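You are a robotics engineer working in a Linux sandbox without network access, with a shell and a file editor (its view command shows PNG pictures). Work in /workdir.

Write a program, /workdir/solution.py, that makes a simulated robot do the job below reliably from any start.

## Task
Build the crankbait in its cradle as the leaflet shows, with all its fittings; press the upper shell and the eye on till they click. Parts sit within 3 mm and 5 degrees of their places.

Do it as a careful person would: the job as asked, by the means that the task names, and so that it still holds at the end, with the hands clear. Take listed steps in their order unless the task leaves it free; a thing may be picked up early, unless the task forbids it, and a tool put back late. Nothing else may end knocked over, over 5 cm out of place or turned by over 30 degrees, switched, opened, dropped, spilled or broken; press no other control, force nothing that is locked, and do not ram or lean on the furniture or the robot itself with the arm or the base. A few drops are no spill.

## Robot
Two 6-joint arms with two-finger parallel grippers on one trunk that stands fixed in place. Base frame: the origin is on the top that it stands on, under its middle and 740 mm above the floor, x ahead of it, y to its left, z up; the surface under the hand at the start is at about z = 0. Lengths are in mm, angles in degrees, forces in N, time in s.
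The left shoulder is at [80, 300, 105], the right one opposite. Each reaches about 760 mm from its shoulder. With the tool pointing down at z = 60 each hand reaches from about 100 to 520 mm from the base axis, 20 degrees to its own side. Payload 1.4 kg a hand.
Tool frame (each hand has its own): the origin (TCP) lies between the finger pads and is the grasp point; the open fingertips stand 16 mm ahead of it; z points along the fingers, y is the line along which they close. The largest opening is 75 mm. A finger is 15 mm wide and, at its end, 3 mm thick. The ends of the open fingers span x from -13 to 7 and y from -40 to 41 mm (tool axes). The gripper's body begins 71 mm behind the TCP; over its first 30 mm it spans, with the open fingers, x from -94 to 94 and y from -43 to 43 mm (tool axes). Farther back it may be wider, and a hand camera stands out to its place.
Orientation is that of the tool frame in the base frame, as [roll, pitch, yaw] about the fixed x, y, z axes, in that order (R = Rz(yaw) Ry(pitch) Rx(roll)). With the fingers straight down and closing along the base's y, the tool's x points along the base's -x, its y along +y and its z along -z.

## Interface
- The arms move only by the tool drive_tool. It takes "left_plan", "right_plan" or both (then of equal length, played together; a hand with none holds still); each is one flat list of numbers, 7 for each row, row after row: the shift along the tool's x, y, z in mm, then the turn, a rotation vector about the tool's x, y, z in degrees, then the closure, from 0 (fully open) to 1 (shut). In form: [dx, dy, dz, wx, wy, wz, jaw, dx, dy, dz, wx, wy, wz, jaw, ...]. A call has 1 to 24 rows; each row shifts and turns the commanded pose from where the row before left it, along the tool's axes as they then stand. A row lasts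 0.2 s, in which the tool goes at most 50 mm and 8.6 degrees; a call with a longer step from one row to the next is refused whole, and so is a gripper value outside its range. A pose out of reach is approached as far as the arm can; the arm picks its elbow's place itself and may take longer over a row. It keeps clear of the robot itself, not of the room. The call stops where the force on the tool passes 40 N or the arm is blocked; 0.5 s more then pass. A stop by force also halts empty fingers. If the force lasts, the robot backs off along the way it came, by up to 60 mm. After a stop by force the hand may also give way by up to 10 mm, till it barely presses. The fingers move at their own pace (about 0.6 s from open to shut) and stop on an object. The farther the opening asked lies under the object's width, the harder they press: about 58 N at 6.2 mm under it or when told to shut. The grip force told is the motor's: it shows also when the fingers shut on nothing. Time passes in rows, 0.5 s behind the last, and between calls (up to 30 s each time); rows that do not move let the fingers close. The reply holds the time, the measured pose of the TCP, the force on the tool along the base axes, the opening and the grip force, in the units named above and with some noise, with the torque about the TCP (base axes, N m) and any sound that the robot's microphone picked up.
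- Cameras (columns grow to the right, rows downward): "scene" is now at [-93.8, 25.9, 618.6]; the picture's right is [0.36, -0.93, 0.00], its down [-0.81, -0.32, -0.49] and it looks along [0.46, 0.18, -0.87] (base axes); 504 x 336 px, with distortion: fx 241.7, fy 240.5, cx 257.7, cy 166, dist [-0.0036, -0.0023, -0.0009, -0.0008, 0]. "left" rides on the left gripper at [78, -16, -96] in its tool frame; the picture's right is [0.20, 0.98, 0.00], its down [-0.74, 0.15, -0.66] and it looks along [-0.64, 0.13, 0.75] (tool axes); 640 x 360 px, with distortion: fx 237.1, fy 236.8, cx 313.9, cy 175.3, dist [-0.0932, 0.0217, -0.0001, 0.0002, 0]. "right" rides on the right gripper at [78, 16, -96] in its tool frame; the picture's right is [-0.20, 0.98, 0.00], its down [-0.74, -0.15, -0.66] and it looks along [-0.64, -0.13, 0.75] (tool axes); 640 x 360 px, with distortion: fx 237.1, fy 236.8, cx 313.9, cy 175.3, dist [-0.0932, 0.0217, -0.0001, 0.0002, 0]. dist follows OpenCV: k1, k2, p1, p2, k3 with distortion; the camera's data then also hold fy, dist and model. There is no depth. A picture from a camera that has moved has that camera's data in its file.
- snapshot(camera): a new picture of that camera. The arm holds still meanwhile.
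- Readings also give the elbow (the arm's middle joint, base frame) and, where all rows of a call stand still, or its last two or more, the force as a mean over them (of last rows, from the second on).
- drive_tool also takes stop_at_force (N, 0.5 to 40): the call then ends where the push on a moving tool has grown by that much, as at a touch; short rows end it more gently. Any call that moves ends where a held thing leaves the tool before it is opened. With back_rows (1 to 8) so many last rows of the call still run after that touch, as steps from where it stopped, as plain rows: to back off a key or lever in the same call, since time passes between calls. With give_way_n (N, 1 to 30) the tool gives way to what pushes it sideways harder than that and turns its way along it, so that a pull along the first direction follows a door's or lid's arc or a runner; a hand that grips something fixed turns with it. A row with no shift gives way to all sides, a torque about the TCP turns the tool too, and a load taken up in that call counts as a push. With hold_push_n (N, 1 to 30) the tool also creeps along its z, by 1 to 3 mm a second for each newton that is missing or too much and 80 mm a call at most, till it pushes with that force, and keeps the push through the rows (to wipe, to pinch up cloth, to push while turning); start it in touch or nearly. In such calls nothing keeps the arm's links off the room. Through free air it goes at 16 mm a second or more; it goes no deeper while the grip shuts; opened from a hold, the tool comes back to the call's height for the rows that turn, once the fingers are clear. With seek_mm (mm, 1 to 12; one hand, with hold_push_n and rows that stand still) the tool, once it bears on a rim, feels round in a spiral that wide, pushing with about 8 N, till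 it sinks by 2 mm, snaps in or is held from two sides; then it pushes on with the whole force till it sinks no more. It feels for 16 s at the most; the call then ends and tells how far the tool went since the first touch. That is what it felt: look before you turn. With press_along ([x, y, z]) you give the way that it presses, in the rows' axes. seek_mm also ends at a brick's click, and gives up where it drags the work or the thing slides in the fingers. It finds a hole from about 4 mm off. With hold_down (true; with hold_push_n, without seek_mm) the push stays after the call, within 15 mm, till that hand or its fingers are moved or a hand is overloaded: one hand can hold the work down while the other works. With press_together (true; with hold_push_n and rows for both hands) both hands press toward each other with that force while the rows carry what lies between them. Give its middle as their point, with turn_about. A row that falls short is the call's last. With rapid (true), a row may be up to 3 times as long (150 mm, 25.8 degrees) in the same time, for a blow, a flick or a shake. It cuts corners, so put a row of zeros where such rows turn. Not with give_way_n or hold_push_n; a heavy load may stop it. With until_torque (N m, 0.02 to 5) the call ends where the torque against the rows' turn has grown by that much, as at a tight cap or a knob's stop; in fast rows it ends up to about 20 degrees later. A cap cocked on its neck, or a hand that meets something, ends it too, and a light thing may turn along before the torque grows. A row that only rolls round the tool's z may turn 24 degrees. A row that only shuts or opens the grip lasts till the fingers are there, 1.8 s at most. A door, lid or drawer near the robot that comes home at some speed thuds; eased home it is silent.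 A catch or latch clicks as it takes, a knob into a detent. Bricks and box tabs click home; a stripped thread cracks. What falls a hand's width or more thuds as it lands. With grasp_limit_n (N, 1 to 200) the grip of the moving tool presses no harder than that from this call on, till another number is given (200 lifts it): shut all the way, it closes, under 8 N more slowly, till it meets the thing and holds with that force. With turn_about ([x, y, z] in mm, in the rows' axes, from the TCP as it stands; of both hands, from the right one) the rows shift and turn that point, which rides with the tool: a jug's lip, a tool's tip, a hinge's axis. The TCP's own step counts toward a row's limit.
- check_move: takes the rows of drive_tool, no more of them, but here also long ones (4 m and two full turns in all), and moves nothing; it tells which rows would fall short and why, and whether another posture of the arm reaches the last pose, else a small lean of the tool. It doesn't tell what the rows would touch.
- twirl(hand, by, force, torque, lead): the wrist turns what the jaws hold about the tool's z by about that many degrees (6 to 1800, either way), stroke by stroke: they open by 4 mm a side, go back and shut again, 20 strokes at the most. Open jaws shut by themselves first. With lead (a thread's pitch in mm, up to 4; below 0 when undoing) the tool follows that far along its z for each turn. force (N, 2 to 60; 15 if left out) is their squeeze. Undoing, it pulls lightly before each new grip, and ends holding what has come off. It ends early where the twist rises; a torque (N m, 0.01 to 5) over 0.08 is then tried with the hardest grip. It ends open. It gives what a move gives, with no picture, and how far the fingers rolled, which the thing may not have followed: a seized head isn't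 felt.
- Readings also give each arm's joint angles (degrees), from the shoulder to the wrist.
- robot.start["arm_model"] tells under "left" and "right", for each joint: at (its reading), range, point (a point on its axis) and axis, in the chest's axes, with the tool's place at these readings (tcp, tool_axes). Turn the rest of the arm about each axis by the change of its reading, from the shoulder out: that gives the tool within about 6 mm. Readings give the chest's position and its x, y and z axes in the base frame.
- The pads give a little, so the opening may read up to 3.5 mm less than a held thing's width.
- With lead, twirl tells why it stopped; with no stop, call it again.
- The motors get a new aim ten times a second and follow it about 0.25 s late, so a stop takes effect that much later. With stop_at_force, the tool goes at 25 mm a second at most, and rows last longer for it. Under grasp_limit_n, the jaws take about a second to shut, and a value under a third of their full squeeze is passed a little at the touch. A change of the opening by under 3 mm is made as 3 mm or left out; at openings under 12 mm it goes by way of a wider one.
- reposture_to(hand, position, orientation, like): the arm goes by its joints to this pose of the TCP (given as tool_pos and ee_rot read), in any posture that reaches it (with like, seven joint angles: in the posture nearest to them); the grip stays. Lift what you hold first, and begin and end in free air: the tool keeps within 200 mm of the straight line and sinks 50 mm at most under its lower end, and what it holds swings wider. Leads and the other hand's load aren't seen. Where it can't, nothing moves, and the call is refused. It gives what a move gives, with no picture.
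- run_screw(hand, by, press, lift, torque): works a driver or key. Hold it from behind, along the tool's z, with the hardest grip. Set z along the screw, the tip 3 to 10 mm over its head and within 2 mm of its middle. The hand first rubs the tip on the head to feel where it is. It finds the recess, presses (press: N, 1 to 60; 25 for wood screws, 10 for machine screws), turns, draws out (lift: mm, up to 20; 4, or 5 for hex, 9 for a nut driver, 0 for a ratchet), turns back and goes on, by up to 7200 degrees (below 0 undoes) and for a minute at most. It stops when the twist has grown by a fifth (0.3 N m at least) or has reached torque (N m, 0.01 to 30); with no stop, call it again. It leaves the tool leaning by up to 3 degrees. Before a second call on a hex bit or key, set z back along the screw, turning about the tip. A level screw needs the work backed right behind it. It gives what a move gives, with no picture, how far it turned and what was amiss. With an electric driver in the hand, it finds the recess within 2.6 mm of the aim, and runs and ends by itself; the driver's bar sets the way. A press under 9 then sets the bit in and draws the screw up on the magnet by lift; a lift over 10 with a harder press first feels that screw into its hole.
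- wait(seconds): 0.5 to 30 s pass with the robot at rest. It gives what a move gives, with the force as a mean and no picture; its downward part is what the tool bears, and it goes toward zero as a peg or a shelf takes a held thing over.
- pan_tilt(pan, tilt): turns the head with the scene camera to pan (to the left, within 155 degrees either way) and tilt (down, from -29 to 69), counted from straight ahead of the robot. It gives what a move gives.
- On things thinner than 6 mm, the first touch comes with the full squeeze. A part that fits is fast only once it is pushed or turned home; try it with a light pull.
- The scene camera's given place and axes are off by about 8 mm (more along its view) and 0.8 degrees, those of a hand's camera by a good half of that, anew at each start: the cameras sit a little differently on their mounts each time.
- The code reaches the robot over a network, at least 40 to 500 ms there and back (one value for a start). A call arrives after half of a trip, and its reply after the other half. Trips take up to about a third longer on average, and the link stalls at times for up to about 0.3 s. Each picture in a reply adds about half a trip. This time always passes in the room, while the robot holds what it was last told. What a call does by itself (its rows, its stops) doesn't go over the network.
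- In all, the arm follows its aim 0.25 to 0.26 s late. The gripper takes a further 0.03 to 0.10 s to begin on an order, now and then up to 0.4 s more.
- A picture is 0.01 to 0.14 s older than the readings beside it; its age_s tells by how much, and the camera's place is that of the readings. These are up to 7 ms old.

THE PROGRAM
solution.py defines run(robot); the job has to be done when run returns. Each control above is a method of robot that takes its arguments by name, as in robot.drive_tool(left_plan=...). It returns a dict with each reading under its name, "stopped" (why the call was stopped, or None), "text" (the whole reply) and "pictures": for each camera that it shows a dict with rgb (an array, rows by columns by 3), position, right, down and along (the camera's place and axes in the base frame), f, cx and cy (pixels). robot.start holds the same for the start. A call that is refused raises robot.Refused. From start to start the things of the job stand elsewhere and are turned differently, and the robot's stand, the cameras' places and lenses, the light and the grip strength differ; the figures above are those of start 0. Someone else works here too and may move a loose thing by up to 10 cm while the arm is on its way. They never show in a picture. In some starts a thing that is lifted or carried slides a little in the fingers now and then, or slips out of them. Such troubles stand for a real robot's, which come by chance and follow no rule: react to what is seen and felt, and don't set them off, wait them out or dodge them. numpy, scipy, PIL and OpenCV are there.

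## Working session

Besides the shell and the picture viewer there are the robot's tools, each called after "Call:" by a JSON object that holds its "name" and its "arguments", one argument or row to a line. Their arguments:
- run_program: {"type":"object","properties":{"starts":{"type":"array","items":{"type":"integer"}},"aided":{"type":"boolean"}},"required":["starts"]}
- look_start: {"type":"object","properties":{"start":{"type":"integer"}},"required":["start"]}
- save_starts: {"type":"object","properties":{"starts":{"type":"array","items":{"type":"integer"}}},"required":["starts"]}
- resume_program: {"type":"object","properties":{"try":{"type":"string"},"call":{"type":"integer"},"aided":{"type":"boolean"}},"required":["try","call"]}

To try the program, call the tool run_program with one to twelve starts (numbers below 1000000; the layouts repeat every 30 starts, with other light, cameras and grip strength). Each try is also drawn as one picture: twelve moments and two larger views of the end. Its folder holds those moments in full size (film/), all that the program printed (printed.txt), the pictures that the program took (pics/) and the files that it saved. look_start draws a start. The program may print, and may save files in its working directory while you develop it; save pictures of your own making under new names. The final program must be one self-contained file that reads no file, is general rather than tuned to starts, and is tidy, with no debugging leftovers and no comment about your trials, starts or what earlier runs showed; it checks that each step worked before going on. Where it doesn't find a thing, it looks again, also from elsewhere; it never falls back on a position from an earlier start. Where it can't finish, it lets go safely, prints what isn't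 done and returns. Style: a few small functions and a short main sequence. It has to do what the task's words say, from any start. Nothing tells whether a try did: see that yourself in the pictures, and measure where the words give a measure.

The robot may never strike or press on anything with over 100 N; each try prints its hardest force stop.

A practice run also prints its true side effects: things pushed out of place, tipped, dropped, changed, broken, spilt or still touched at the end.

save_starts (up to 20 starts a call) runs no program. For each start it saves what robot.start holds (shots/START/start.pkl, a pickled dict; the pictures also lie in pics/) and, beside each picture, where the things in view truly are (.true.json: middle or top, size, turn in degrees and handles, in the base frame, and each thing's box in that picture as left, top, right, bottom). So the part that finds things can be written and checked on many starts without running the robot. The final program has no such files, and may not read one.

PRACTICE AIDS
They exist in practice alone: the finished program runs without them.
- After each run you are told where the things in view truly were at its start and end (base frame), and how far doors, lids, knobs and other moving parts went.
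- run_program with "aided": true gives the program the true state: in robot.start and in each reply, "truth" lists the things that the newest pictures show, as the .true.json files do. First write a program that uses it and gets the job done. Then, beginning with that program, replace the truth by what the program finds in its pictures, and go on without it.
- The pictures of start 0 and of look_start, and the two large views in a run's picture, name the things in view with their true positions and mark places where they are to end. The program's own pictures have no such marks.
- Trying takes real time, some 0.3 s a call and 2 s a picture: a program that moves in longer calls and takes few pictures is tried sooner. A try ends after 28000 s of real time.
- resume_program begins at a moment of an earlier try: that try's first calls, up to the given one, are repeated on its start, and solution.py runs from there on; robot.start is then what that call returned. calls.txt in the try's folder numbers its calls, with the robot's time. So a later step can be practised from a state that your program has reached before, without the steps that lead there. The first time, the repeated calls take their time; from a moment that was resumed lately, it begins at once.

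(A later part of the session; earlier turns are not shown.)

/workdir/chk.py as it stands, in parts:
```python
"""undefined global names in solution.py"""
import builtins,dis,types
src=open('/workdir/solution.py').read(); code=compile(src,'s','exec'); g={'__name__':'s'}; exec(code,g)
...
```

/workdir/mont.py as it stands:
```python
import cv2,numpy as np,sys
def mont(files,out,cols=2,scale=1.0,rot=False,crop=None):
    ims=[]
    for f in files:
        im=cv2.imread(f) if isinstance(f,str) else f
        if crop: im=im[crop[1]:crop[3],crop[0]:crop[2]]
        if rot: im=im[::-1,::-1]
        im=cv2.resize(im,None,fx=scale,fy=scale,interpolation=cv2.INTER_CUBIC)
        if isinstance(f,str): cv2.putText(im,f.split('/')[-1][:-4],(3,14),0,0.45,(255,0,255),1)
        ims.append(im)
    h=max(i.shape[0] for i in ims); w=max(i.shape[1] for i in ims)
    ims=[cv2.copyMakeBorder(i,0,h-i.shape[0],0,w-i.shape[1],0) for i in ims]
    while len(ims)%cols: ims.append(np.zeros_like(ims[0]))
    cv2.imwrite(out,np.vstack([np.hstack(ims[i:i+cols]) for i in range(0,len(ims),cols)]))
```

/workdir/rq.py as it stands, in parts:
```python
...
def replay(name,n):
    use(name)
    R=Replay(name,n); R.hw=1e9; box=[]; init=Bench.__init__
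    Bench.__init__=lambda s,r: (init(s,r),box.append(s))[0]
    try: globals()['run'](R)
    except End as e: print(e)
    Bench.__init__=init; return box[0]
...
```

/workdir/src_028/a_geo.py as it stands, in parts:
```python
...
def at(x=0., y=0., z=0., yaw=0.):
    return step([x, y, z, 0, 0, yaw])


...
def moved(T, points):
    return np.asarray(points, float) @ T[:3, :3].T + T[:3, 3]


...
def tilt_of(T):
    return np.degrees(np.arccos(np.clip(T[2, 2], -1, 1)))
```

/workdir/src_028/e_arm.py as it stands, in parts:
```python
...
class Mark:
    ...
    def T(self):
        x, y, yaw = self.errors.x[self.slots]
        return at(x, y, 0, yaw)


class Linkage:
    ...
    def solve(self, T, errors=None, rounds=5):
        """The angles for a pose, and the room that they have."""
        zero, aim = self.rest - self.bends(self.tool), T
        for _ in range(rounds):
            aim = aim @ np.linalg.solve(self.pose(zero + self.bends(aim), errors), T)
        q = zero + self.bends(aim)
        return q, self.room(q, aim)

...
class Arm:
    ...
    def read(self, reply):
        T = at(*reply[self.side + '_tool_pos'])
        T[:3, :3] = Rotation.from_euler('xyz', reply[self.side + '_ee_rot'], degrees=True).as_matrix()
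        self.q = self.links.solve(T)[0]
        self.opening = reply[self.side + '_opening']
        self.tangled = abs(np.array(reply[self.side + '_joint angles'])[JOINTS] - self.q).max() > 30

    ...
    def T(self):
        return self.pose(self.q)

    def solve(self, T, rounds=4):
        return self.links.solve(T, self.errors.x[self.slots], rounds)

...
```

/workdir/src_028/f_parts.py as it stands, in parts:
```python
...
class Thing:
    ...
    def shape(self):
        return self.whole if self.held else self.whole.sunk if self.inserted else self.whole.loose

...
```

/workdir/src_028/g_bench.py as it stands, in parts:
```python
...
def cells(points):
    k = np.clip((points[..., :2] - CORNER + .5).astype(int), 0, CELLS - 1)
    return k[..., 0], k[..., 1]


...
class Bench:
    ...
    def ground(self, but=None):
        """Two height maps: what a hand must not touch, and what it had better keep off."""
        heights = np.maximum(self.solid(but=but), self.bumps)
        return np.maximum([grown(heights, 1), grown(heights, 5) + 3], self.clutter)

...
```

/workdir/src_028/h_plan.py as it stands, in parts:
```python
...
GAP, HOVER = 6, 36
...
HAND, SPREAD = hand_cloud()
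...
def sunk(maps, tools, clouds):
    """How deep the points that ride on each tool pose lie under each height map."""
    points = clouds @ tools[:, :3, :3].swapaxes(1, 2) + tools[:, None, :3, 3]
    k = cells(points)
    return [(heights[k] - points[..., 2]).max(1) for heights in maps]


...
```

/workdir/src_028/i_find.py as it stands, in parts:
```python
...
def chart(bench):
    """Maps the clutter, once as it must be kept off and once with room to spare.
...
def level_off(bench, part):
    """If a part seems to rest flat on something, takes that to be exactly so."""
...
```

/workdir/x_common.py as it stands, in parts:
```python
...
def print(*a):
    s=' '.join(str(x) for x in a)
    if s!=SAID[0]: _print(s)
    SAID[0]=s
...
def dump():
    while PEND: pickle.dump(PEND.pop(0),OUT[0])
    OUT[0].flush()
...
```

```bash
cd /workdir && cat t6.py | head -60; echo ------; cat rq.py | head -60; echo -----; python lv.py 028_start131 380 470 q | head -60; ls runs/028_start131 | head
```

```text
import rq,sys,re
from rq import *
run,n=sys.argv[1],int(sys.argv[2])
b=rq.replay(run,n); G=rq.__dict__
for f in ('h_plan','i_find','j_skills'): exec(compile(open(f'src/{f}.py').read(),f,'exec'),G)
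b.bumps=np.full(G['CELLS'],-1,np.float32)
p=b.parts[0]; G['chart'](b); print(p.T[:3,3],G['tilt_of'](p.T)); G['level_off'](b,p); print(p.T[:3,3])
arm,grip,pose,end,seat=G['route'](b,p); print(arm.side,G['moved'](grip.T,[1,0,16]),seat)
import cv2
g=b.ground(p)[0]; im=cv2.applyColorMap(np.uint8(np.clip(np.sqrt(np.maximum(g,0))*30,0,255)),cv2.COLORMAP_JET)
for pts,c in ((G['moved'](p.T,p.shape.corners),(255,255,255)),(G['moved'](pose@grip.T,G['HAND']+grip.width*G['SPREAD']),(0,0,255))):
    pts=pts[pts[:,2]<22]; im[G['cells'](pts)]=c
x,y=G['cells'](p.middle); cv2.imwrite(f'v/b{run[-2:]}.png',cv2.resize(im[x-130:x+200,max(y-200,0):y+200][::-1,::-1],None,fx=1.5,fy=1.5))
------
"""rq.py: replay(run, n) replays a log with the very source of that run (or SRC=dir) and gives the bench"""
import sys,glob,os,pickle,json,time
import numpy as np
from mont import mont
def use(run):
    if os.environ.get('SRC'): s=''.join(open(f).read() for f in sorted(glob.glob(os.environ['SRC']+'/[a-z]_*.py')))
    else: s=open('runs/'+run+'/solution.py').read(); s=s[:s.index('import pickle, time')]
    exec(compile(s,'sol','exec'),globals())
    src=open('rp.py').read(); exec(src[src.index('def entries'):src.index("if __name__")],globals())
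np.set_printoptions(precision=1,suppress=True,linewidth=200)
def replay(name,n):
    use(name)
    R=Replay(name,n); R.hw=1e9; box=[]; init=Bench.__init__
    Bench.__init__=lambda s,r: (init(s,r),box.append(s))[0]
    try: globals()['run'](R)
    except End as e: print(e)
    Bench.__init__=init; return box[0]
def maps(b,f='v/a.png'):
    g=b.ground(); im=np.hstack([cv2.applyColorMap(np.uint8(np.clip(np.sqrt(np.maximum(h[150:,::-1][::-1],0))*20,0,255)),cv2.COLORMAP_JET)[::1,::1] for h in g]); cv2.imwrite(f,np.vstack(np.hsplit(im,2)))
-----
  >> hook_in True [ 0.8  0.8 -0. ] q [ 56.  31.  88.  34.  76. -29.]
  >> seated True
  >> hook_in False [14.9  7.8  3.7] q [ 52.  37.  77.  36.  75. -33.]
  >> hook_in False [15.   7.3  3.5] q [ 53.  39.  74.  39.  77. -33.]
  >> hook_in True [ 0.9  0.6 -0.6] q [ 54.  42.  68.  48.  78. -32.]
  >> seated True
calls.txt
film
film.png
log.pkl
pics
printed.txt
solution.py
```

```bash
cd /workdir && python lv.py 028_start131 470 700 n | cut -c1-170 | head -70; cat runs/028_start131/printed.txt | head -40 | cut -c1-150
```

```text
#470 lip refit<pick<advance l tip [349.6 -48.9  47.2] o14.4 F0.1 b fit [353.2 -35.4  26. ] y-98.0 t0.1 s0.92 n171 true [353, -62, 26] y-99 t0
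#474 lip pick<advance<advance l tip [351.3 -49.7  28.4] o1.5 F0.4 b 
#476 lip track<pick<advance l tip [351.7 -50.3  70. ] o1.5 F-1.3 b fit [353.7 -36.1  67.5] y-98.0 t1.3 s0.99 n63 true [354, -63, 68] y-98 t1
#478 lip track<hover<insert l tip [255.5 131.8  63. ] o1.5 F0.7 cbl fit [265.6 142.2  61.7] y-133.7 t3.6 s0.99 n65 true [254, 123, 61] y-135 t2
#480 lip track<watch<line_up l tip [256.7 129.3  42. ] o1.5 F-1.3 cbl fit [266.4 139.7  39. ] y-134.5 t11.5 s0.96 n64 true [255, 121, 41] y-135 t13
#482 lip track<watch<line_up l tip [255.5 129.3  40.4] o1.5 F-0.6 cbl fit [265.2 139.8  37.4] y-134.2 t11.9 s0.94 n64 true [254, 121, 39] y-135 t14
#484 lip track<watch<hook_in l tip [257.3 130.7  26.3] o1.5 F4.3 cbl fit [266.4 139.6  21.9] y-135.6 t9.7 s0.99 n20 true [256, 122, 25] y-136 t3
  >> hook_in True [-0.9  0.6  0.2] q [ 40.   1. 121.  58.  75. -96.]
#489 lip view<seated<g l tip [242.1 117.3  77.2] o13.3 F-0.6 cbl 
#491 lip view<seated<g l tip [255.8 124.3  79.4] o13.3 F-0.6 cbl fit [264.9 141.   26.3] y-132.4 t1.6 s0.82 n309 true [254, 121, 24] y-133 t0
#493 lip view<seated<g l tip [162.3 117.4  70. ] o13.3 F1.2 cbl fit [265.7 141.5  24.1] y-132.3 t0.8 s0.77 n437 true [254, 121, 24] y-133 t0
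  >> seated True
#496 fin refit<pick<advance l tip [ 266.4 -173.4   62.5] o56.2 F0.4 b fit [ 274.2 -120.3   22. ] y-98.3 t0.0 s0.98 n210 true [273, -153, 23] y-99 t0
#498 fin refit<pick<advance l tip [ 264.8 -171.7   35.4] o56.2 F-0.9 b fit [ 274.4 -120.2   22. ] y-98.4 t0.1 s0.91 n208 true [273, -153, 23] y-99 t0
#501 fin pick<advance<advance l tip [ 265.2 -173.9   22.4] o42.9 F0.7 b 
#503 fin track<pick<advance l tip [ 265.8 -175.2   65.4] o42.9 F-1.8 b fit [ 274.7 -122.3   64.6] y-100.0 t1.1 s0.96 n177 true [272, -154, 67] y-100 t1
#505 fin track<hover<insert l tip [439.1 149.2  55.4] o42.9 F1.1 cl fit [385.6 148.9  55.9] y0.2 t0.5 s0.83 n177 true [419, 145, 58] y0 t1
#507 fin track<watch<line_up l tip [440.5 151.8  40.6] o42.9 F-1.5 l fit [387.8 150.1  30.4] y1.7 t12.7 s0.86 n177 true [421, 147, 38] y1 t13
#509 fin track<watch<line_up l tip [438.2 151.6  39.2] o42.9 F-1.1 l fit [385.5 150.6  29. ] y1.1 t12.4 s0.83 n177 true [419, 147, 37] y1 t12
#511 fin track<watch<hook_in l tip [436.8 155.6  19.8] o42.9 F3.3 cl fit [384.1 154.9  20. ] y1.1 t1.2 s0.85 n138 true [417, 151, 22] y0 t0
  >> hook_in True [0.2 0.7 0.1] q [22. 23. 98. 41. 97. 22.]
#516 fin view<seated<g l tip [422.8 151.   81.9] o54.7 F-1.9 cbl 
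#518 fin view<seated<g l tip [412.2 151.6  74.7] o54.7 F0.9 cbl fit [382.2 154.3  23.1] y0.8 t2.0 s0.82 n422 true [417, 151, 22] y0 t0
  >> seated True
#520 upper shell view<examine<find l tip [488.8 454.5  89.4] o54.7 F0.9  fit [496.  495.    8.1] y107.4 t16.6 s0.98 n331 true [508, 490, 17] y107 t16
#522 upper shell view<examine<find l tip [484.8 499.4  95.4] o54.7 F-2.2  fit [496.7 493.8   9.7] y107.4 t16.5 s0.90 n363 true [508, 490, 17] y107 t16
#524 upper shell view<examine<find l tip [484.9 452.4  83.4] o54.7 F0.8  fit [496.9 493.2   8.4] y107.1 t16.3 s0.98 n330 true [508, 490, 17] y107 t16
#526 upper shell view<examine<find l tip [484.4 496.6  95.9] o54.7 F0.3  fit [497.2 493.9   9.5] y107.3 t16.2 s0.88 n363 true [508, 490, 17] y107 t16
#528 upper shell view<examine<find l tip [484.1 452.2  80.7] o54.7 F0.6  fit [497.4 492.3   8.7] y107.0 t16.2 s0.98 n327 true [508, 490, 17] y107 t16
#530 upper shell view<examine<find l tip [485.1 496.2  95.4] o54.7 F-1.6  fit [497.3 493.5   9.5] y107.3 t16.3 s0.88 n363 true [508, 490, 17] y107 t16
#532 upper shell view<examine<find l tip [485.  451.8  84.6] o54.7 F0.4  fit [497.3 492.4   8.3] y107.0 t16.3 s0.98 n332 true [508, 490, 17] y107 t16
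#534 upper shell view<examine<find l tip [485.8 497.   95.7] o54.7 F0.1  fit [497.2 493.7   9.9] y107.4 t16.3 s0.90 n363 true [508, 490, 17] y107 t16
#536 upper shell view<examine<find l tip [484.7 452.7  81.9] o54.7 F1.0  fit [497.3 492.4   8.7] y107.0 t16.6 s0.98 n329 true [508, 490, 17] y107 t16
#538 upper shell view<examine<find l tip [486.2 497.1  97.5] o54.7 F-2.0  fit [497.  493.7   9.3] y107.4 t16.4 s0.89 n363 true [508, 490, 17] y107 t16
#540 upper shell view<examine<find l tip [484.5 452.4  82.7] o54.7 F1.1  fit [497.3 492.4   8.8] y107.0 t15.9 s0.97 n329 true [508, 490, 17] y107 t16
#542 upper shell view<examine<find l tip [485.4 496.8  96.6] o54.7 F1.0  fit [497.1 493.6  10. ] y107.4 t16.3 s0.88 n363 true [508, 490, 17] y107 t16
#544 upper shell view<examine<find l tip [484.6 453.7  82.7] o54.7 F-0.1  fit [497.2 492.8   8.6] y107.0 t16.4 s0.98 n331 true [508, 490, 17] y107 t16
#546 upper shell view<examine<find l tip [485.3 498.1  96.8] o54.7 F-0.3  fit [497.4 493.2   9.7] y107.3 t16.3 s0.89 n363 true [508, 490, 17] y107 t16
#548 upper shell view<examine<find l tip [484.8 453.   84.9] o54.7 F0.5  fit [497.4 492.5   8.1] y107.1 t16.1 s0.98 n333 true [508, 490, 17] y107 t16
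#550 upper shell view<examine<find l tip [485.8 497.6  96.6] o54.7 F0.5  fit [497.1 493.8   9.7] y107.3 t16.2 s0.87 n363 true [508, 490, 17] y107 t16
#552 upper shell view<examine<find l tip [484.6 452.9  81.8] o54.7 F-0.1  fit [497.3 492.5   8.6] y107.0 t16.4 s0.98 n329 true [508, 490, 17] y107 t16
#554 upper shell view<examine<find l tip [485.3 497.1  95.7] o54.7 F-0.4  fit [497.3 493.5   9.3] y107.3 t16.3 s0.88 n363 true [508, 490, 17] y107 t16
#556 upper shell view<examine<find l tip [484.  452.5  82.4] o54.7 F0.9  fit [497.3 492.7   8.6] y107.0 t16.5 s0.98 n328 true [508, 490, 17] y107 t16
#558 upper shell view<examine<find l tip [484.9 497.4  96.6] o54.7 F-2.8  fit [497.  493.7   9.5] y107.4 t16.4 s0.87 n363 true [508, 490, 17] y107 t16
#560 upper shell view<survey<find_cradle l tip [270.8   4.5 154.9] o54.7 F1.4 c 
#562 upper shell view<landmark<find_cradle l tip [281.  143.2 115.3] o54.7 F-0.7 c 
#564 upper shell view<learn_errors<get_bearings l tip [273.8 147.3 160.6] o54.7 F1.0 c 
#566 upper shell view<learn_errors<get_bearings l tip [378.   74.1  73.1] o54.7 F-1.4 c 
#571 upper shell view<learn_errors<get_bearings r tip [281.6  90.3 154. ] o23.2 F-3.7 c 
#573 upper shell view<learn_errors<get_bearings r tip [348.  120.2  95.2] o23.2 F0.2 c 
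#575 upper shell view<learn_errors<get_bearings r tip [311.6  54.9  57.8] o23.2 F1.4 c 
#579 upper shell view<learn_errors<get_bearings l tip [324.4 135.2  95.4] o54.7 F0.0 c 
#582 upper shell view<survey<take_stock l tip [362.3 556.7 152.6] o54.7 F-1.2 c 
#584 upper shell view<survey<take_stock l tip [122.8 483.7 115.7] o54.7 F0.5  
#586 upper shell view<survey<take_stock l tip [115.7  10.6 151.1] o54.7 F-1.6 c 
#588 upper shell view<survey<take_stock l tip [214.4 495.7 156.5] o54.7 F0.5 c 
#590 upper shell view<survey<take_stock l tip [503.9 385.5 148.2] o54.7 F-0.6 c 
#593 upper shell view<survey<take_stock l tip [418.5 570.5 111.3] o54.7 F-0.4  
#595 upper shell view<survey<take_stock l tip [ 95.4 579.7 155.7] o54.7 F0.3  
#599 upper shell view<survey<take_stock r tip [ 385.7 -229.1  155. ] o23.2 F0.9  
#601 upper shell view<survey<take_stock r tip [ 182.  -408.1   95.3] o23.2 F0.5  
#603 upper shell view<survey<take_stock r tip [ 500.1 -330.7  153.1] o23.2 F-1.7  
#605 upper shell view<survey<take_stock r tip [ 206.5 -117.8  126.1] o23.2 F0.4 c fit [478.6 444.5  17.7] y-84.5 t26.5 s0.64 n359 true [508, 490, 17] y107 t16
#607 upper shell view<survey<take_stock r tip [ 373.2 -147.   154.4] o23.2 F-1.4 c fit [507.6 489.2   1.9] y105.4 t15.7 s0.64 n364 true [508, 490, 17] y107 t16
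#609 upper shell view<landmark<take_stock r tip [320.6 -98.5 127.7] o23.2 F0.3 c 
#613 upper shell view<examine<find l tip [496.9 478.9  87.5] o54.7 F-0.1  fit [497.4 495.6  11.3] y107.5 t16.5 s0.89 n363 true [508, 490, 17] y107 t16
#615 upper shell view<examine<find l tip [485.8 460.9  76.4] o54.7 F-0.7  fit [496.8 492.   10.8] y107.1 t16.4 s0.97 n318 true [508, 490, 17] y107 t16
#617 lower shell view<seated<g l tip [318.8 155.3  91. ] o54.7 F-0.4 cb 
#619 lower shell view<seated<g l tip [315.7 146.1  96.3] o54.7 F-1.2 b 
#621 lower shell view<check_cradle<seated l tip [351.4 186.9 117.3] o54.7 F0.2 c 
#67 lower shell; #137 weight 1; #173 weight 2; the weight 2 is not where it was; trying again
#268 rattle 1; #307 rattle 2; #376 hanger 1; the hanger 1 is not where it was; trying again
#414 hanger 2; hook- hook- #463 lip; #493 fin; #518 upper shell; no fingertip gets there; trying again
#615 lower shell; #623 upper shell; Stopped: the upper shell would not go in. Not done: upper shell, eye
#660 cpu 555 rss ['297']
```

View /workdir/runs/028_start131/film.png

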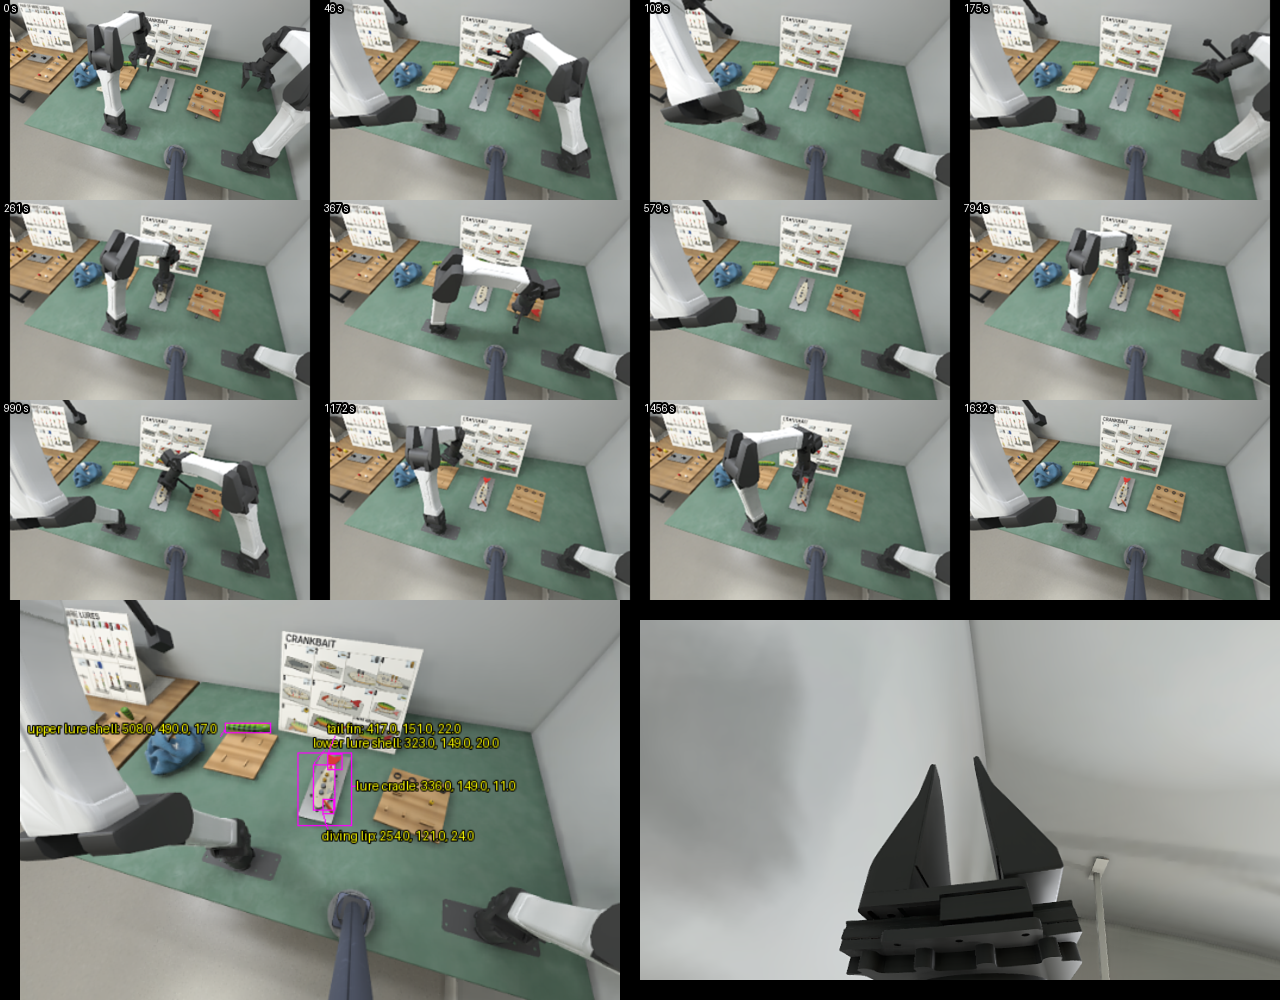

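```bash
cd /workdir && cat > t23.py <<'E'
import rq,sys,re,pickle
from rq import *
run,n=sys.argv[1],int(sys.argv[2])
t=time.time()
b=rq.replay(run,n); G=rq.__dict__
print('replayed',time.time()-t)
b.robot=None
for a in b.arms: a.robot=None
import __main__
try:
    import dill; print('dill')
except Exception as e: print(e)
for k,v in list(G.items()):
    if isinstance(v,type) and v.__module__ in ('rq','builtins','sol'): pass
pickle.dump(dict(clutter=b.clutter,boards=b.boards,bumps=b.bumps,x=b.errors.x,poses={t.name:(t.T if t.known else None) for t in b.things},snags=[a.snags for a in b.arms],fence=b.arms[1].links.fence),open(f'v/state_{run}_{n}.pkl','wb'))
p=[p for p in b.parts if not p.placed][0]
import code
exec(open(sys.argv[3]).read(),dict(G,b=b,p=p))
E
cat > q1.py <<'E'
print(p.name,p.T[:3,3],tilt_of(p.T),p.tries)
chart(b); level_off(b,p); print(p.T[:3,3],tilt_of(p.T))
g=b.ground(p)
Gs=np.array([x.T for x in p.grips]); w=np.array([x.width for x in p.grips])
tools=p.T@Gs
arm=b.arms[0]
q,room=arm.solve(tools,2); room2=arm.solve(at(z=HOVER)@tools,2)[1]
hard,soft=sunk(g,tools,HAND+w[:,None,None]*SPREAD)
for k in np.argsort(hard)[:60]:
    if room[k]>-8: print(k,moved(Gs[k],[1,0,16]),tools[k,:3,2],'room',round(room[k],1),round(room2[k],1),'hard',round(hard[k],1),round(soft[k],1),q[k].round())
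im=cv2.applyColorMap(np.uint8(np.clip(np.sqrt(np.maximum(g[0],0))*30,0,255)),cv2.COLORMAP_JET)
im[cells(moved(p.T,p.shape.corners))]=255
x,y=cells(p.middle); cv2.imwrite('v/b.png',cv2.resize(im[x-230:x+170,max(y-250,0):y+200][::-1,::-1],None,fx=1.5,fy=1.5))
E
timeout 570 python t23.py 028_start131 523 q1.py 2>&1 | tail -70 | cut -c1-160
```

```text
the weight 2 is not where it was; trying again
the hanger 1 is not where it was; trying again
no fingertip gets there; trying again
at 523 wanted drive_tool
replayed 332.5650386810303
No module named 'dill'
upper shell [496.7 493.8   9.7] 16.519253540376162 2
[496.7 493.8   9.7] 16.519253540376162
```

```bash
cd /workdir && python lv.py 028_start127 498 530 n | cut -c1-190 | head -40; python lv.py 028_start127 505 530 v | tail -1
```

```text
#498 eye watch<work_in<g r tip [208.2 193.5  42.3] o10.4 F0.6 cu 
  >> work_in True [-0.1  0.4  4.1] q [ 62.  47.  60.  68.  69. 112.]
#503 eye view<seated<g r tip [186.  101.1  67.9] o22.6 F0.1 c 
#507 eye view<seated<g l tip [193.7 161.7  66.8] o0.0 F1.6 cbu fit [210.  188.9  32.9] y-0.0 t2.6 s0.56 n140 true [204, 193, 42] y-74 t0
  >> seated True
#510 eye hover<press<g l tip [207.4 187.2  76.1] o0.0 F-0.5 cbu 
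#512 eye press<g<<genexpr> l tip [207.4 187.7  50.2] o0.0 F-0.4 cbu 
  >> press False (0, 0)
#519 eye hover<press<g l tip [215.9 184.8  77.4] o0.0 F0.4 c 
#521 eye press<g<<genexpr> l tip [208.8 185.3  50.9] o0.0 F-0.5 c 
  >> press False (0, 0)
#528 eye hover<press<g l tip [214.3 178.7  79.4] o0.0 F1.0 c 
#530 eye press<g<<genexpr> l tip [210.5 184.   50.8] o0.0 F-0.1 c 
#530 eye press<g<<genexpr> l tip [210.5 184.   50.8] o0.0 F-0.1 c 
```

View /workdir/v/b.png

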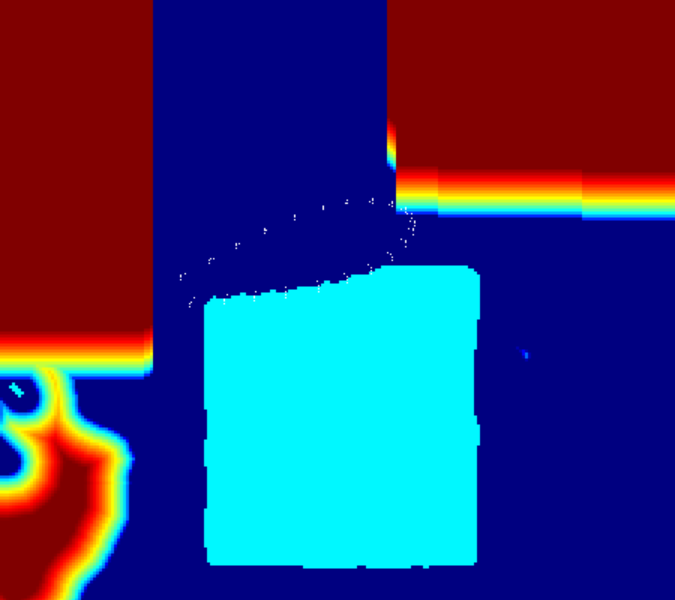

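View /workdir/v/a.png

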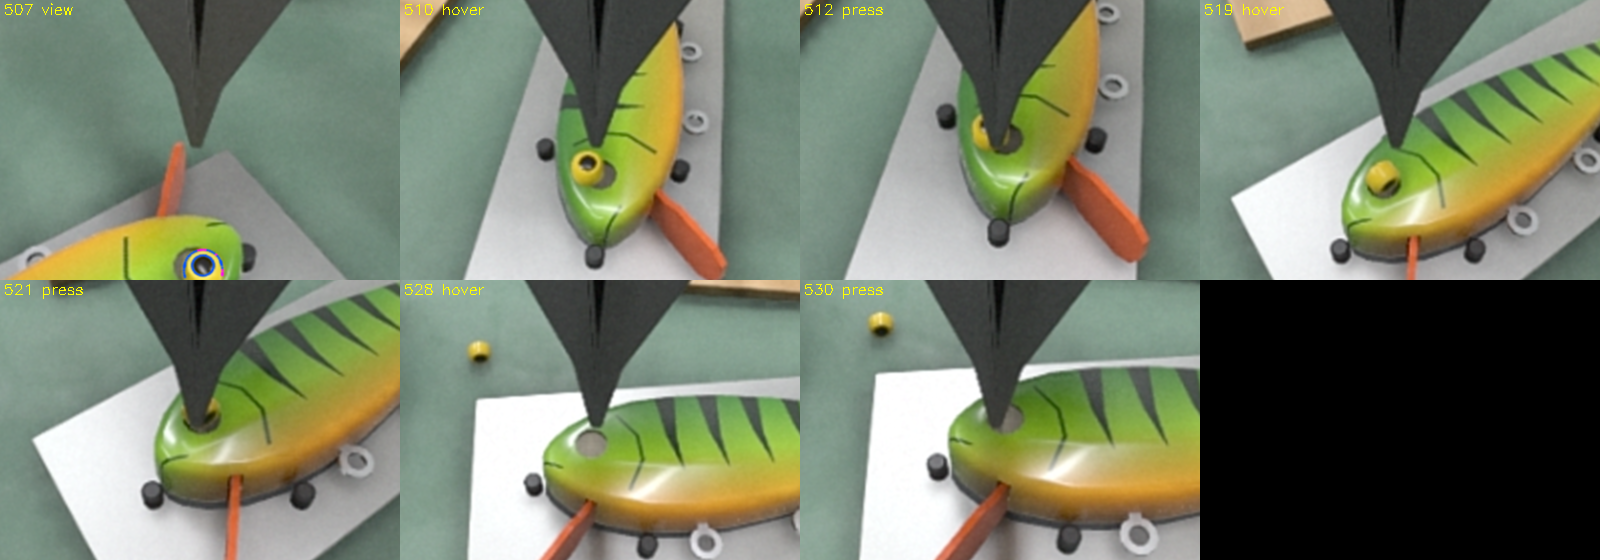

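```bash
cd /workdir && cat x8.py | head -70; cat t12.py | head -40
```

```text
CAP=850
from lv import *
np.set_printoptions(precision=1)
for d in sorted(glob.glob('runs/028_start*')):
    try: L=load(d[5:])
    except Exception: continue
    for i,e in enumerate(L):
        if e['tag']=='eye' and e['kind']=='look' and e['where'].startswith('press'):
            p=pic_of(e); p.screens=[s for s in p.screens if s[0] is not EYE]
            T=at(z=1)@e['T']['eye']; f=locate(p,EYE,[T],(3,3,.3,1,1,1),12)
            top=moved(T,[0,0,8]); W=e['tool']; side=e['side']
            c=moved(W,[(7,0,16),(-4.5,0,16)]); lean=np.degrees(np.arcsin((c[1,2]-c[0,2])/11.5))
            ay=W[:3,1]; ax=unit(np.cross(UP,ay)); A=np.array([ax,ay,UP])
            low=c[c[:,2].argmin()]
            nxt=[x for x in L[i+1:] if x['kind'] in('drive_tool','note')]
            r0=[x for x in L[:i] if x['kind']=='drive_tool'][-1]['r'][side+'_tool_pos']; s=''
            for x in nxt:
                if x['kind']=='note': s+=x['text'][6:11]; break
                if x['where'].startswith('bear'): s+=' %s %.0f'%(A@(np.array(x['r'][side+'_tool_pos'])-r0),x['r'][side+'_contact_force'][2])
            print(d[7:].replace('_start',' '),e['n'],side[0],'lean %.0f'%lean,'mid-eye',A@(c.mean(0)-top),'seen',(A@(moved(f.T,[0,0,8])-top))[:2],'%.2f'%f.score,s)
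```

```bash
cd /workdir && cat src/c_models.py | sed -n 1,151p
```

```text
# ---------------------------------------------------------------- the things

ANY, LIGHTER, DARKER = (0, 0, 0), (1, 1, 1), (-1, -1, -1)
# A colour is a range of log(red / green) and of log(blue / green), both counted from the mat's.
MAT, WOOD = [(-.08, .075), (-.09, .06)], [(.3, .56), (-.36, -.02)]
GREY, CREAM, GREEN = [(.13, .28), (.1, .25)], [(.15, .3), (-.05, .09)], [(-.6, .5), (-1.6, -.38)]
BRASS, YELLOW = [(.1, .8), (-2, -.45)], [(.2, .65), (-2.5, -.5)]
ORANGE, RED = [(.5, 1.4), (-1.4, .05)], [(.75, 2), (-.22, .3)]
COLOURS = [[(-9., 9.), (-9., 9.)], MAT, WOOD, GREY, CREAM, GREEN, BRASS, YELLOW, ORANGE, RED]
FLANK = np.array([(-80, 3), (-77, 8), (-70, 14.5), (-58, 21), (-42, 25.5), (-25, 27), (-5, 26.5),
                  (17, 23.6), (38, 19.6), (58, 15.2), (80, 10)])
OUTLINE = np.vstack([FLANK * (1, -1), FLANK[::-1]])
POCKETS = [(-30, 2, 7.6), (-7, 2, 7.6), (15, 4, 6.1), (36, 3, 6.1)]
RECESSES = [(-19, -16.9), (24, -12.4)]
SLIT = at(-52.4, -9.3, 0, 225)
SOCKET = (-60.5, 4)


def half_width(x):
    return np.interp(x, *FLANK.T)


def belly(x0, x1):
    return [(x, -half_width(x)) for x in (x0, *(x for x in FLANK[:, 0] if x0 < x < x1), x1)]


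def lower_shell():
    """Origin in the middle of the flat face; x toward the tail, the belly at -y."""
    rim = [(-80, 3), *belly(-80, -63.5)], [*belly(-60.5, -21.5)]
    for (x, y), end in zip(RECESSES, (21.5, 80)):
        rim[1].extend((x + u, y + v) for u, v in [(-2.5, -3.5), (-8.5, -3.5), (-8.5, 3.5),
                                                  (8.5, 3.5), (8.5, -3.5), (2.5, -3.5)])
        rim[1].extend(belly(x + 2.5, end))
    tail = [(80, 3.5), (71.5, 3.5), (71.5, 7), (64.5, 7)]
    rim[1].extend([*np.array(tail) * (1, -1), *tail[::-1], *FLANK[::-1]])
    slit = moved(SLIT, level([(11, -1.75), (0, -1.75), (0, 1.75), (11, 1.75)], 0))
    lines = [level(r, 0) for r in rim] + [slit] + [closed(circle(*p)[::-1], 0) for p in POCKETS]
    pegs = [prism(circle(x, y, 2.5, 8), 0, 5) for x, y in [(-48, 11), (54, 0)]]
    return Shape(CREAM, [prism(OUTLINE, -14, 0), *pegs], lines=[(line, (-.6, -.6, -1)) for line in lines], gap=1.5)


def upper_shell():
    """Origin in the middle of the flat face, which lies downward."""
    body = np.vstack([prism(OUTLINE, 0, 7.6), level(OUTLINE * (.996, .972), 11.5), level(OUTLINE * (.96, .885), 14)])
    lines = [(closed(circle(*SOCKET, 6.5, 24), 14), (-.5, 1, -.5))]
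    for x in -28 + 18.1 * np.arange(6):
        y = .8 * half_width(x)
        lines += [(level([(x + 3, -6), (x + 1.9, 0), (x + 1.9 + .098 * y, y)], 14), (.3, 1, 0)),
                  (level([(x - 1 - .156 * y, y), (x - 1, 0), (x + 1.1, -6)], 14), (.3, 1, 0))]
    return Shape(GREEN, [body], ANY, lines, gap=2)


def cradle():
    """Origin on the table under the shell's middle."""
    pins = [prism(circle(x, y, 4, 12), 10, 18) for x, y in
            [(-84.5, 0), (-40, 30.5), (-40, -30.5), (48, 22.2), (48, -22.2)]]
    lines = [(closed(box(-112, 135.5, -49, 49), 10), (-1, 0, -.6)), (closed(OUTLINE, 10), ANY)]
    return Shape(GREY, [*pins, prism(box(80.7, 111, -5, 5), 10, 21)], LIGHTER, lines, 2.5,
                 [prism(box(-113, 137, -50, 50), 0, 10)])


def board():
    """The board of the fittings; origin on the table under its middle."""
    rings = [prism(circle(x, 70, radius, 24), 12.3, 16.4)
             for x, radius in [(-68, 12), (-22, 12), (24, 10.5), (68, 10.5)]]
    slab = prism(box(-90, 90, -100, 100), 0, 12)
    rails, peg = prism(box(-67, -37, 0, 12), 12, 18), prism(circle(45, 10, 4), 12, 18)
    rim = closed(box(-89.5, 89.5, -99.5, 99.5), 11.7), (-1, 0, 0)
    return Shape(WOOD, rings, (1, .5, 0), [rim], 2.5, [slab, rails, peg])


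def hanger():
    """Origin under the middle of the T head; the ring lies toward -y."""
    turns = np.radians(np.linspace(-19, -341, 18))
    ring = np.c_[6.1 * np.sin(turns), 6.1 * np.cos(turns) - 17.5]
    rim = [*ring, (2, -3), (8, -3), (8, 3), (-8, 3), (-8, -3), (-2, -3)]
    solids = [prism(p, 0, 2.5) for p in (box(-8, 8, -3, 3), box(-2, 2, -13, 0), ring)]
    lines = closed(rim, 2.5), closed(circle(0, -17.5, 3.5)[::-1], 2.5)
    shape = Shape(GREY, solids, lines=[(line, ANY) for line in lines], gap=.7)
    shape.least, shape.sure, shape.mirror = 80, .56, True
    return shape


def fin():
    """Origin under the front of the T head; the blade lies toward +x."""
    blades = [[(17, -side), (17, 8 * side), (45, 22 * side), (59, 22 * side), (49, 0)] for side in (1, -1)]
    return Shape(RED, [prism(p, 0, 3) for p in (box(0, 6, -6.5, 6.5), box(1, 18, -3, 3), *blades)], (-.7, 1, 0))


def lip():
    """Stands on edge; origin in the middle of the tab's end, the blade toward +x."""
    half = np.array([(15.3, 10.8), (21, 14), (40, 14), (46, 9.8), (48, 0)])
    plates = box(0, 17, -10.8, 10.8), [*half, *half * (1, -1)]
    creases = [(np.array([(x, -1.1, z * side), (x, 1.1, z * side)]), ANY)
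               for x, z in [(0, 10.8), *half[1:]] for side in (1, -1)]
    return Shape(ORANGE, [prism(p, -1.4, 1.4)[:, [0, 2, 1]] for p in plates], (-1, 1.2, -.3), 2 * creases)


def eye():
    body = lathe((5.5, 0), (5.9, 1.2), (6, 4.5), (5.7, 7), (4.3, 8))
    pupil, back = (closed(circle(0, 0, 3.3), 8), (1, 1, 0)), (closed(circle(0, 0, 5.5), 0), ANY)
    shape, loose = (Shape(YELLOW, [body], (-.2, -.5, 1), [pupil, back], gap=.7) for _ in range(2))
    shape.loose, loose.least = loose, 88
    return shape


def slug(radius, sides):
    """A slug's body, what shows of it in its pocket, and its ends; origin in the middle of its foot."""
    rim, top = circle(0, 0, radius - 1.13, sides), [(radius, 19), (radius - 1, 20)]
    body, sunk = lathe((radius - 1, 0), (radius, 1), *top), lathe((radius + .6, 10.5), *top)
    return [body], [sunk], [closed(rim, 20), closed(rim[::-1], 0)]


def weight():
    body, sunk, ends = slug(6.9, 24)
    shape = Shape(GREY, body, LIGHTER, [(end, (-.5, -.5, -1)) for end in ends], .8)
    shape.loose, shape.sunk = Steel(GREY, body, DARKER, gap=.8), Shape(GREY, sunk, LIGHTER, gap=.8)
    return shape


def rattle():
    (body, sunk, ends), tint = slug(5.5, 64), (-.25, 0, 1)
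    shape, loose = (Brass(BRASS, body, tint, gap=.8, ends=ends) for _ in range(2))
    shape.loose, shape.sunk, loose.least = loose, Shape(BRASS, sunk, tint, gap=.8), 60
    return shape


def fingers(opening):
    """The two fingers, in the tool frame."""
    cuts = [(16, 7, -4.5, 0, 0, 2.8), (-9, 6.4, -27, .8, 1.2, 7.7), (-30, 6.5, -47, 1.6, 2.4, 16.2)]
    solids = []
    for side in (1, -1):
        rings = [[(x, side * (opening / 2 + y), z) for x, y in [(near, a), (near, thick), (far, b), (far, b + 2)]]
                 for z, near, far, a, b, thick in cuts]
        solids += [rings[0] + rings[1], rings[1] + rings[2]]
    return Shape(None, solids, LIGHTER, gap=1.5)


def palm(opening):
    """What of the hand lies behind the fingertips and may stand in a picture."""
    cuts = [(-29, 7, -47, 16.5), (-55, 7, -60, 28), (-75, -4, -60, 28)]
    roots = [[(x, side * (opening / 2 + y), z) for z, near, far, thick in cuts
              for x, y in [(near, 0), (near, thick), (far, 1), (far, 8)]] for side in (1, -1)]
    return Shape(None, [*roots, prism(box(-94, -6, -50, 50), -130, -59)])


LOWER, UPPER, CRADLE, BOARD = lower_shell(), upper_shell(), cradle(), board()
RINGS = Shape(None, BOARD.solids, LIGHTER, gap=2)
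WEIGHT, RATTLE, HANGER, FIN, LIP, EYE = weight(), rattle(), hanger(), fin(), lip(), eye()
```

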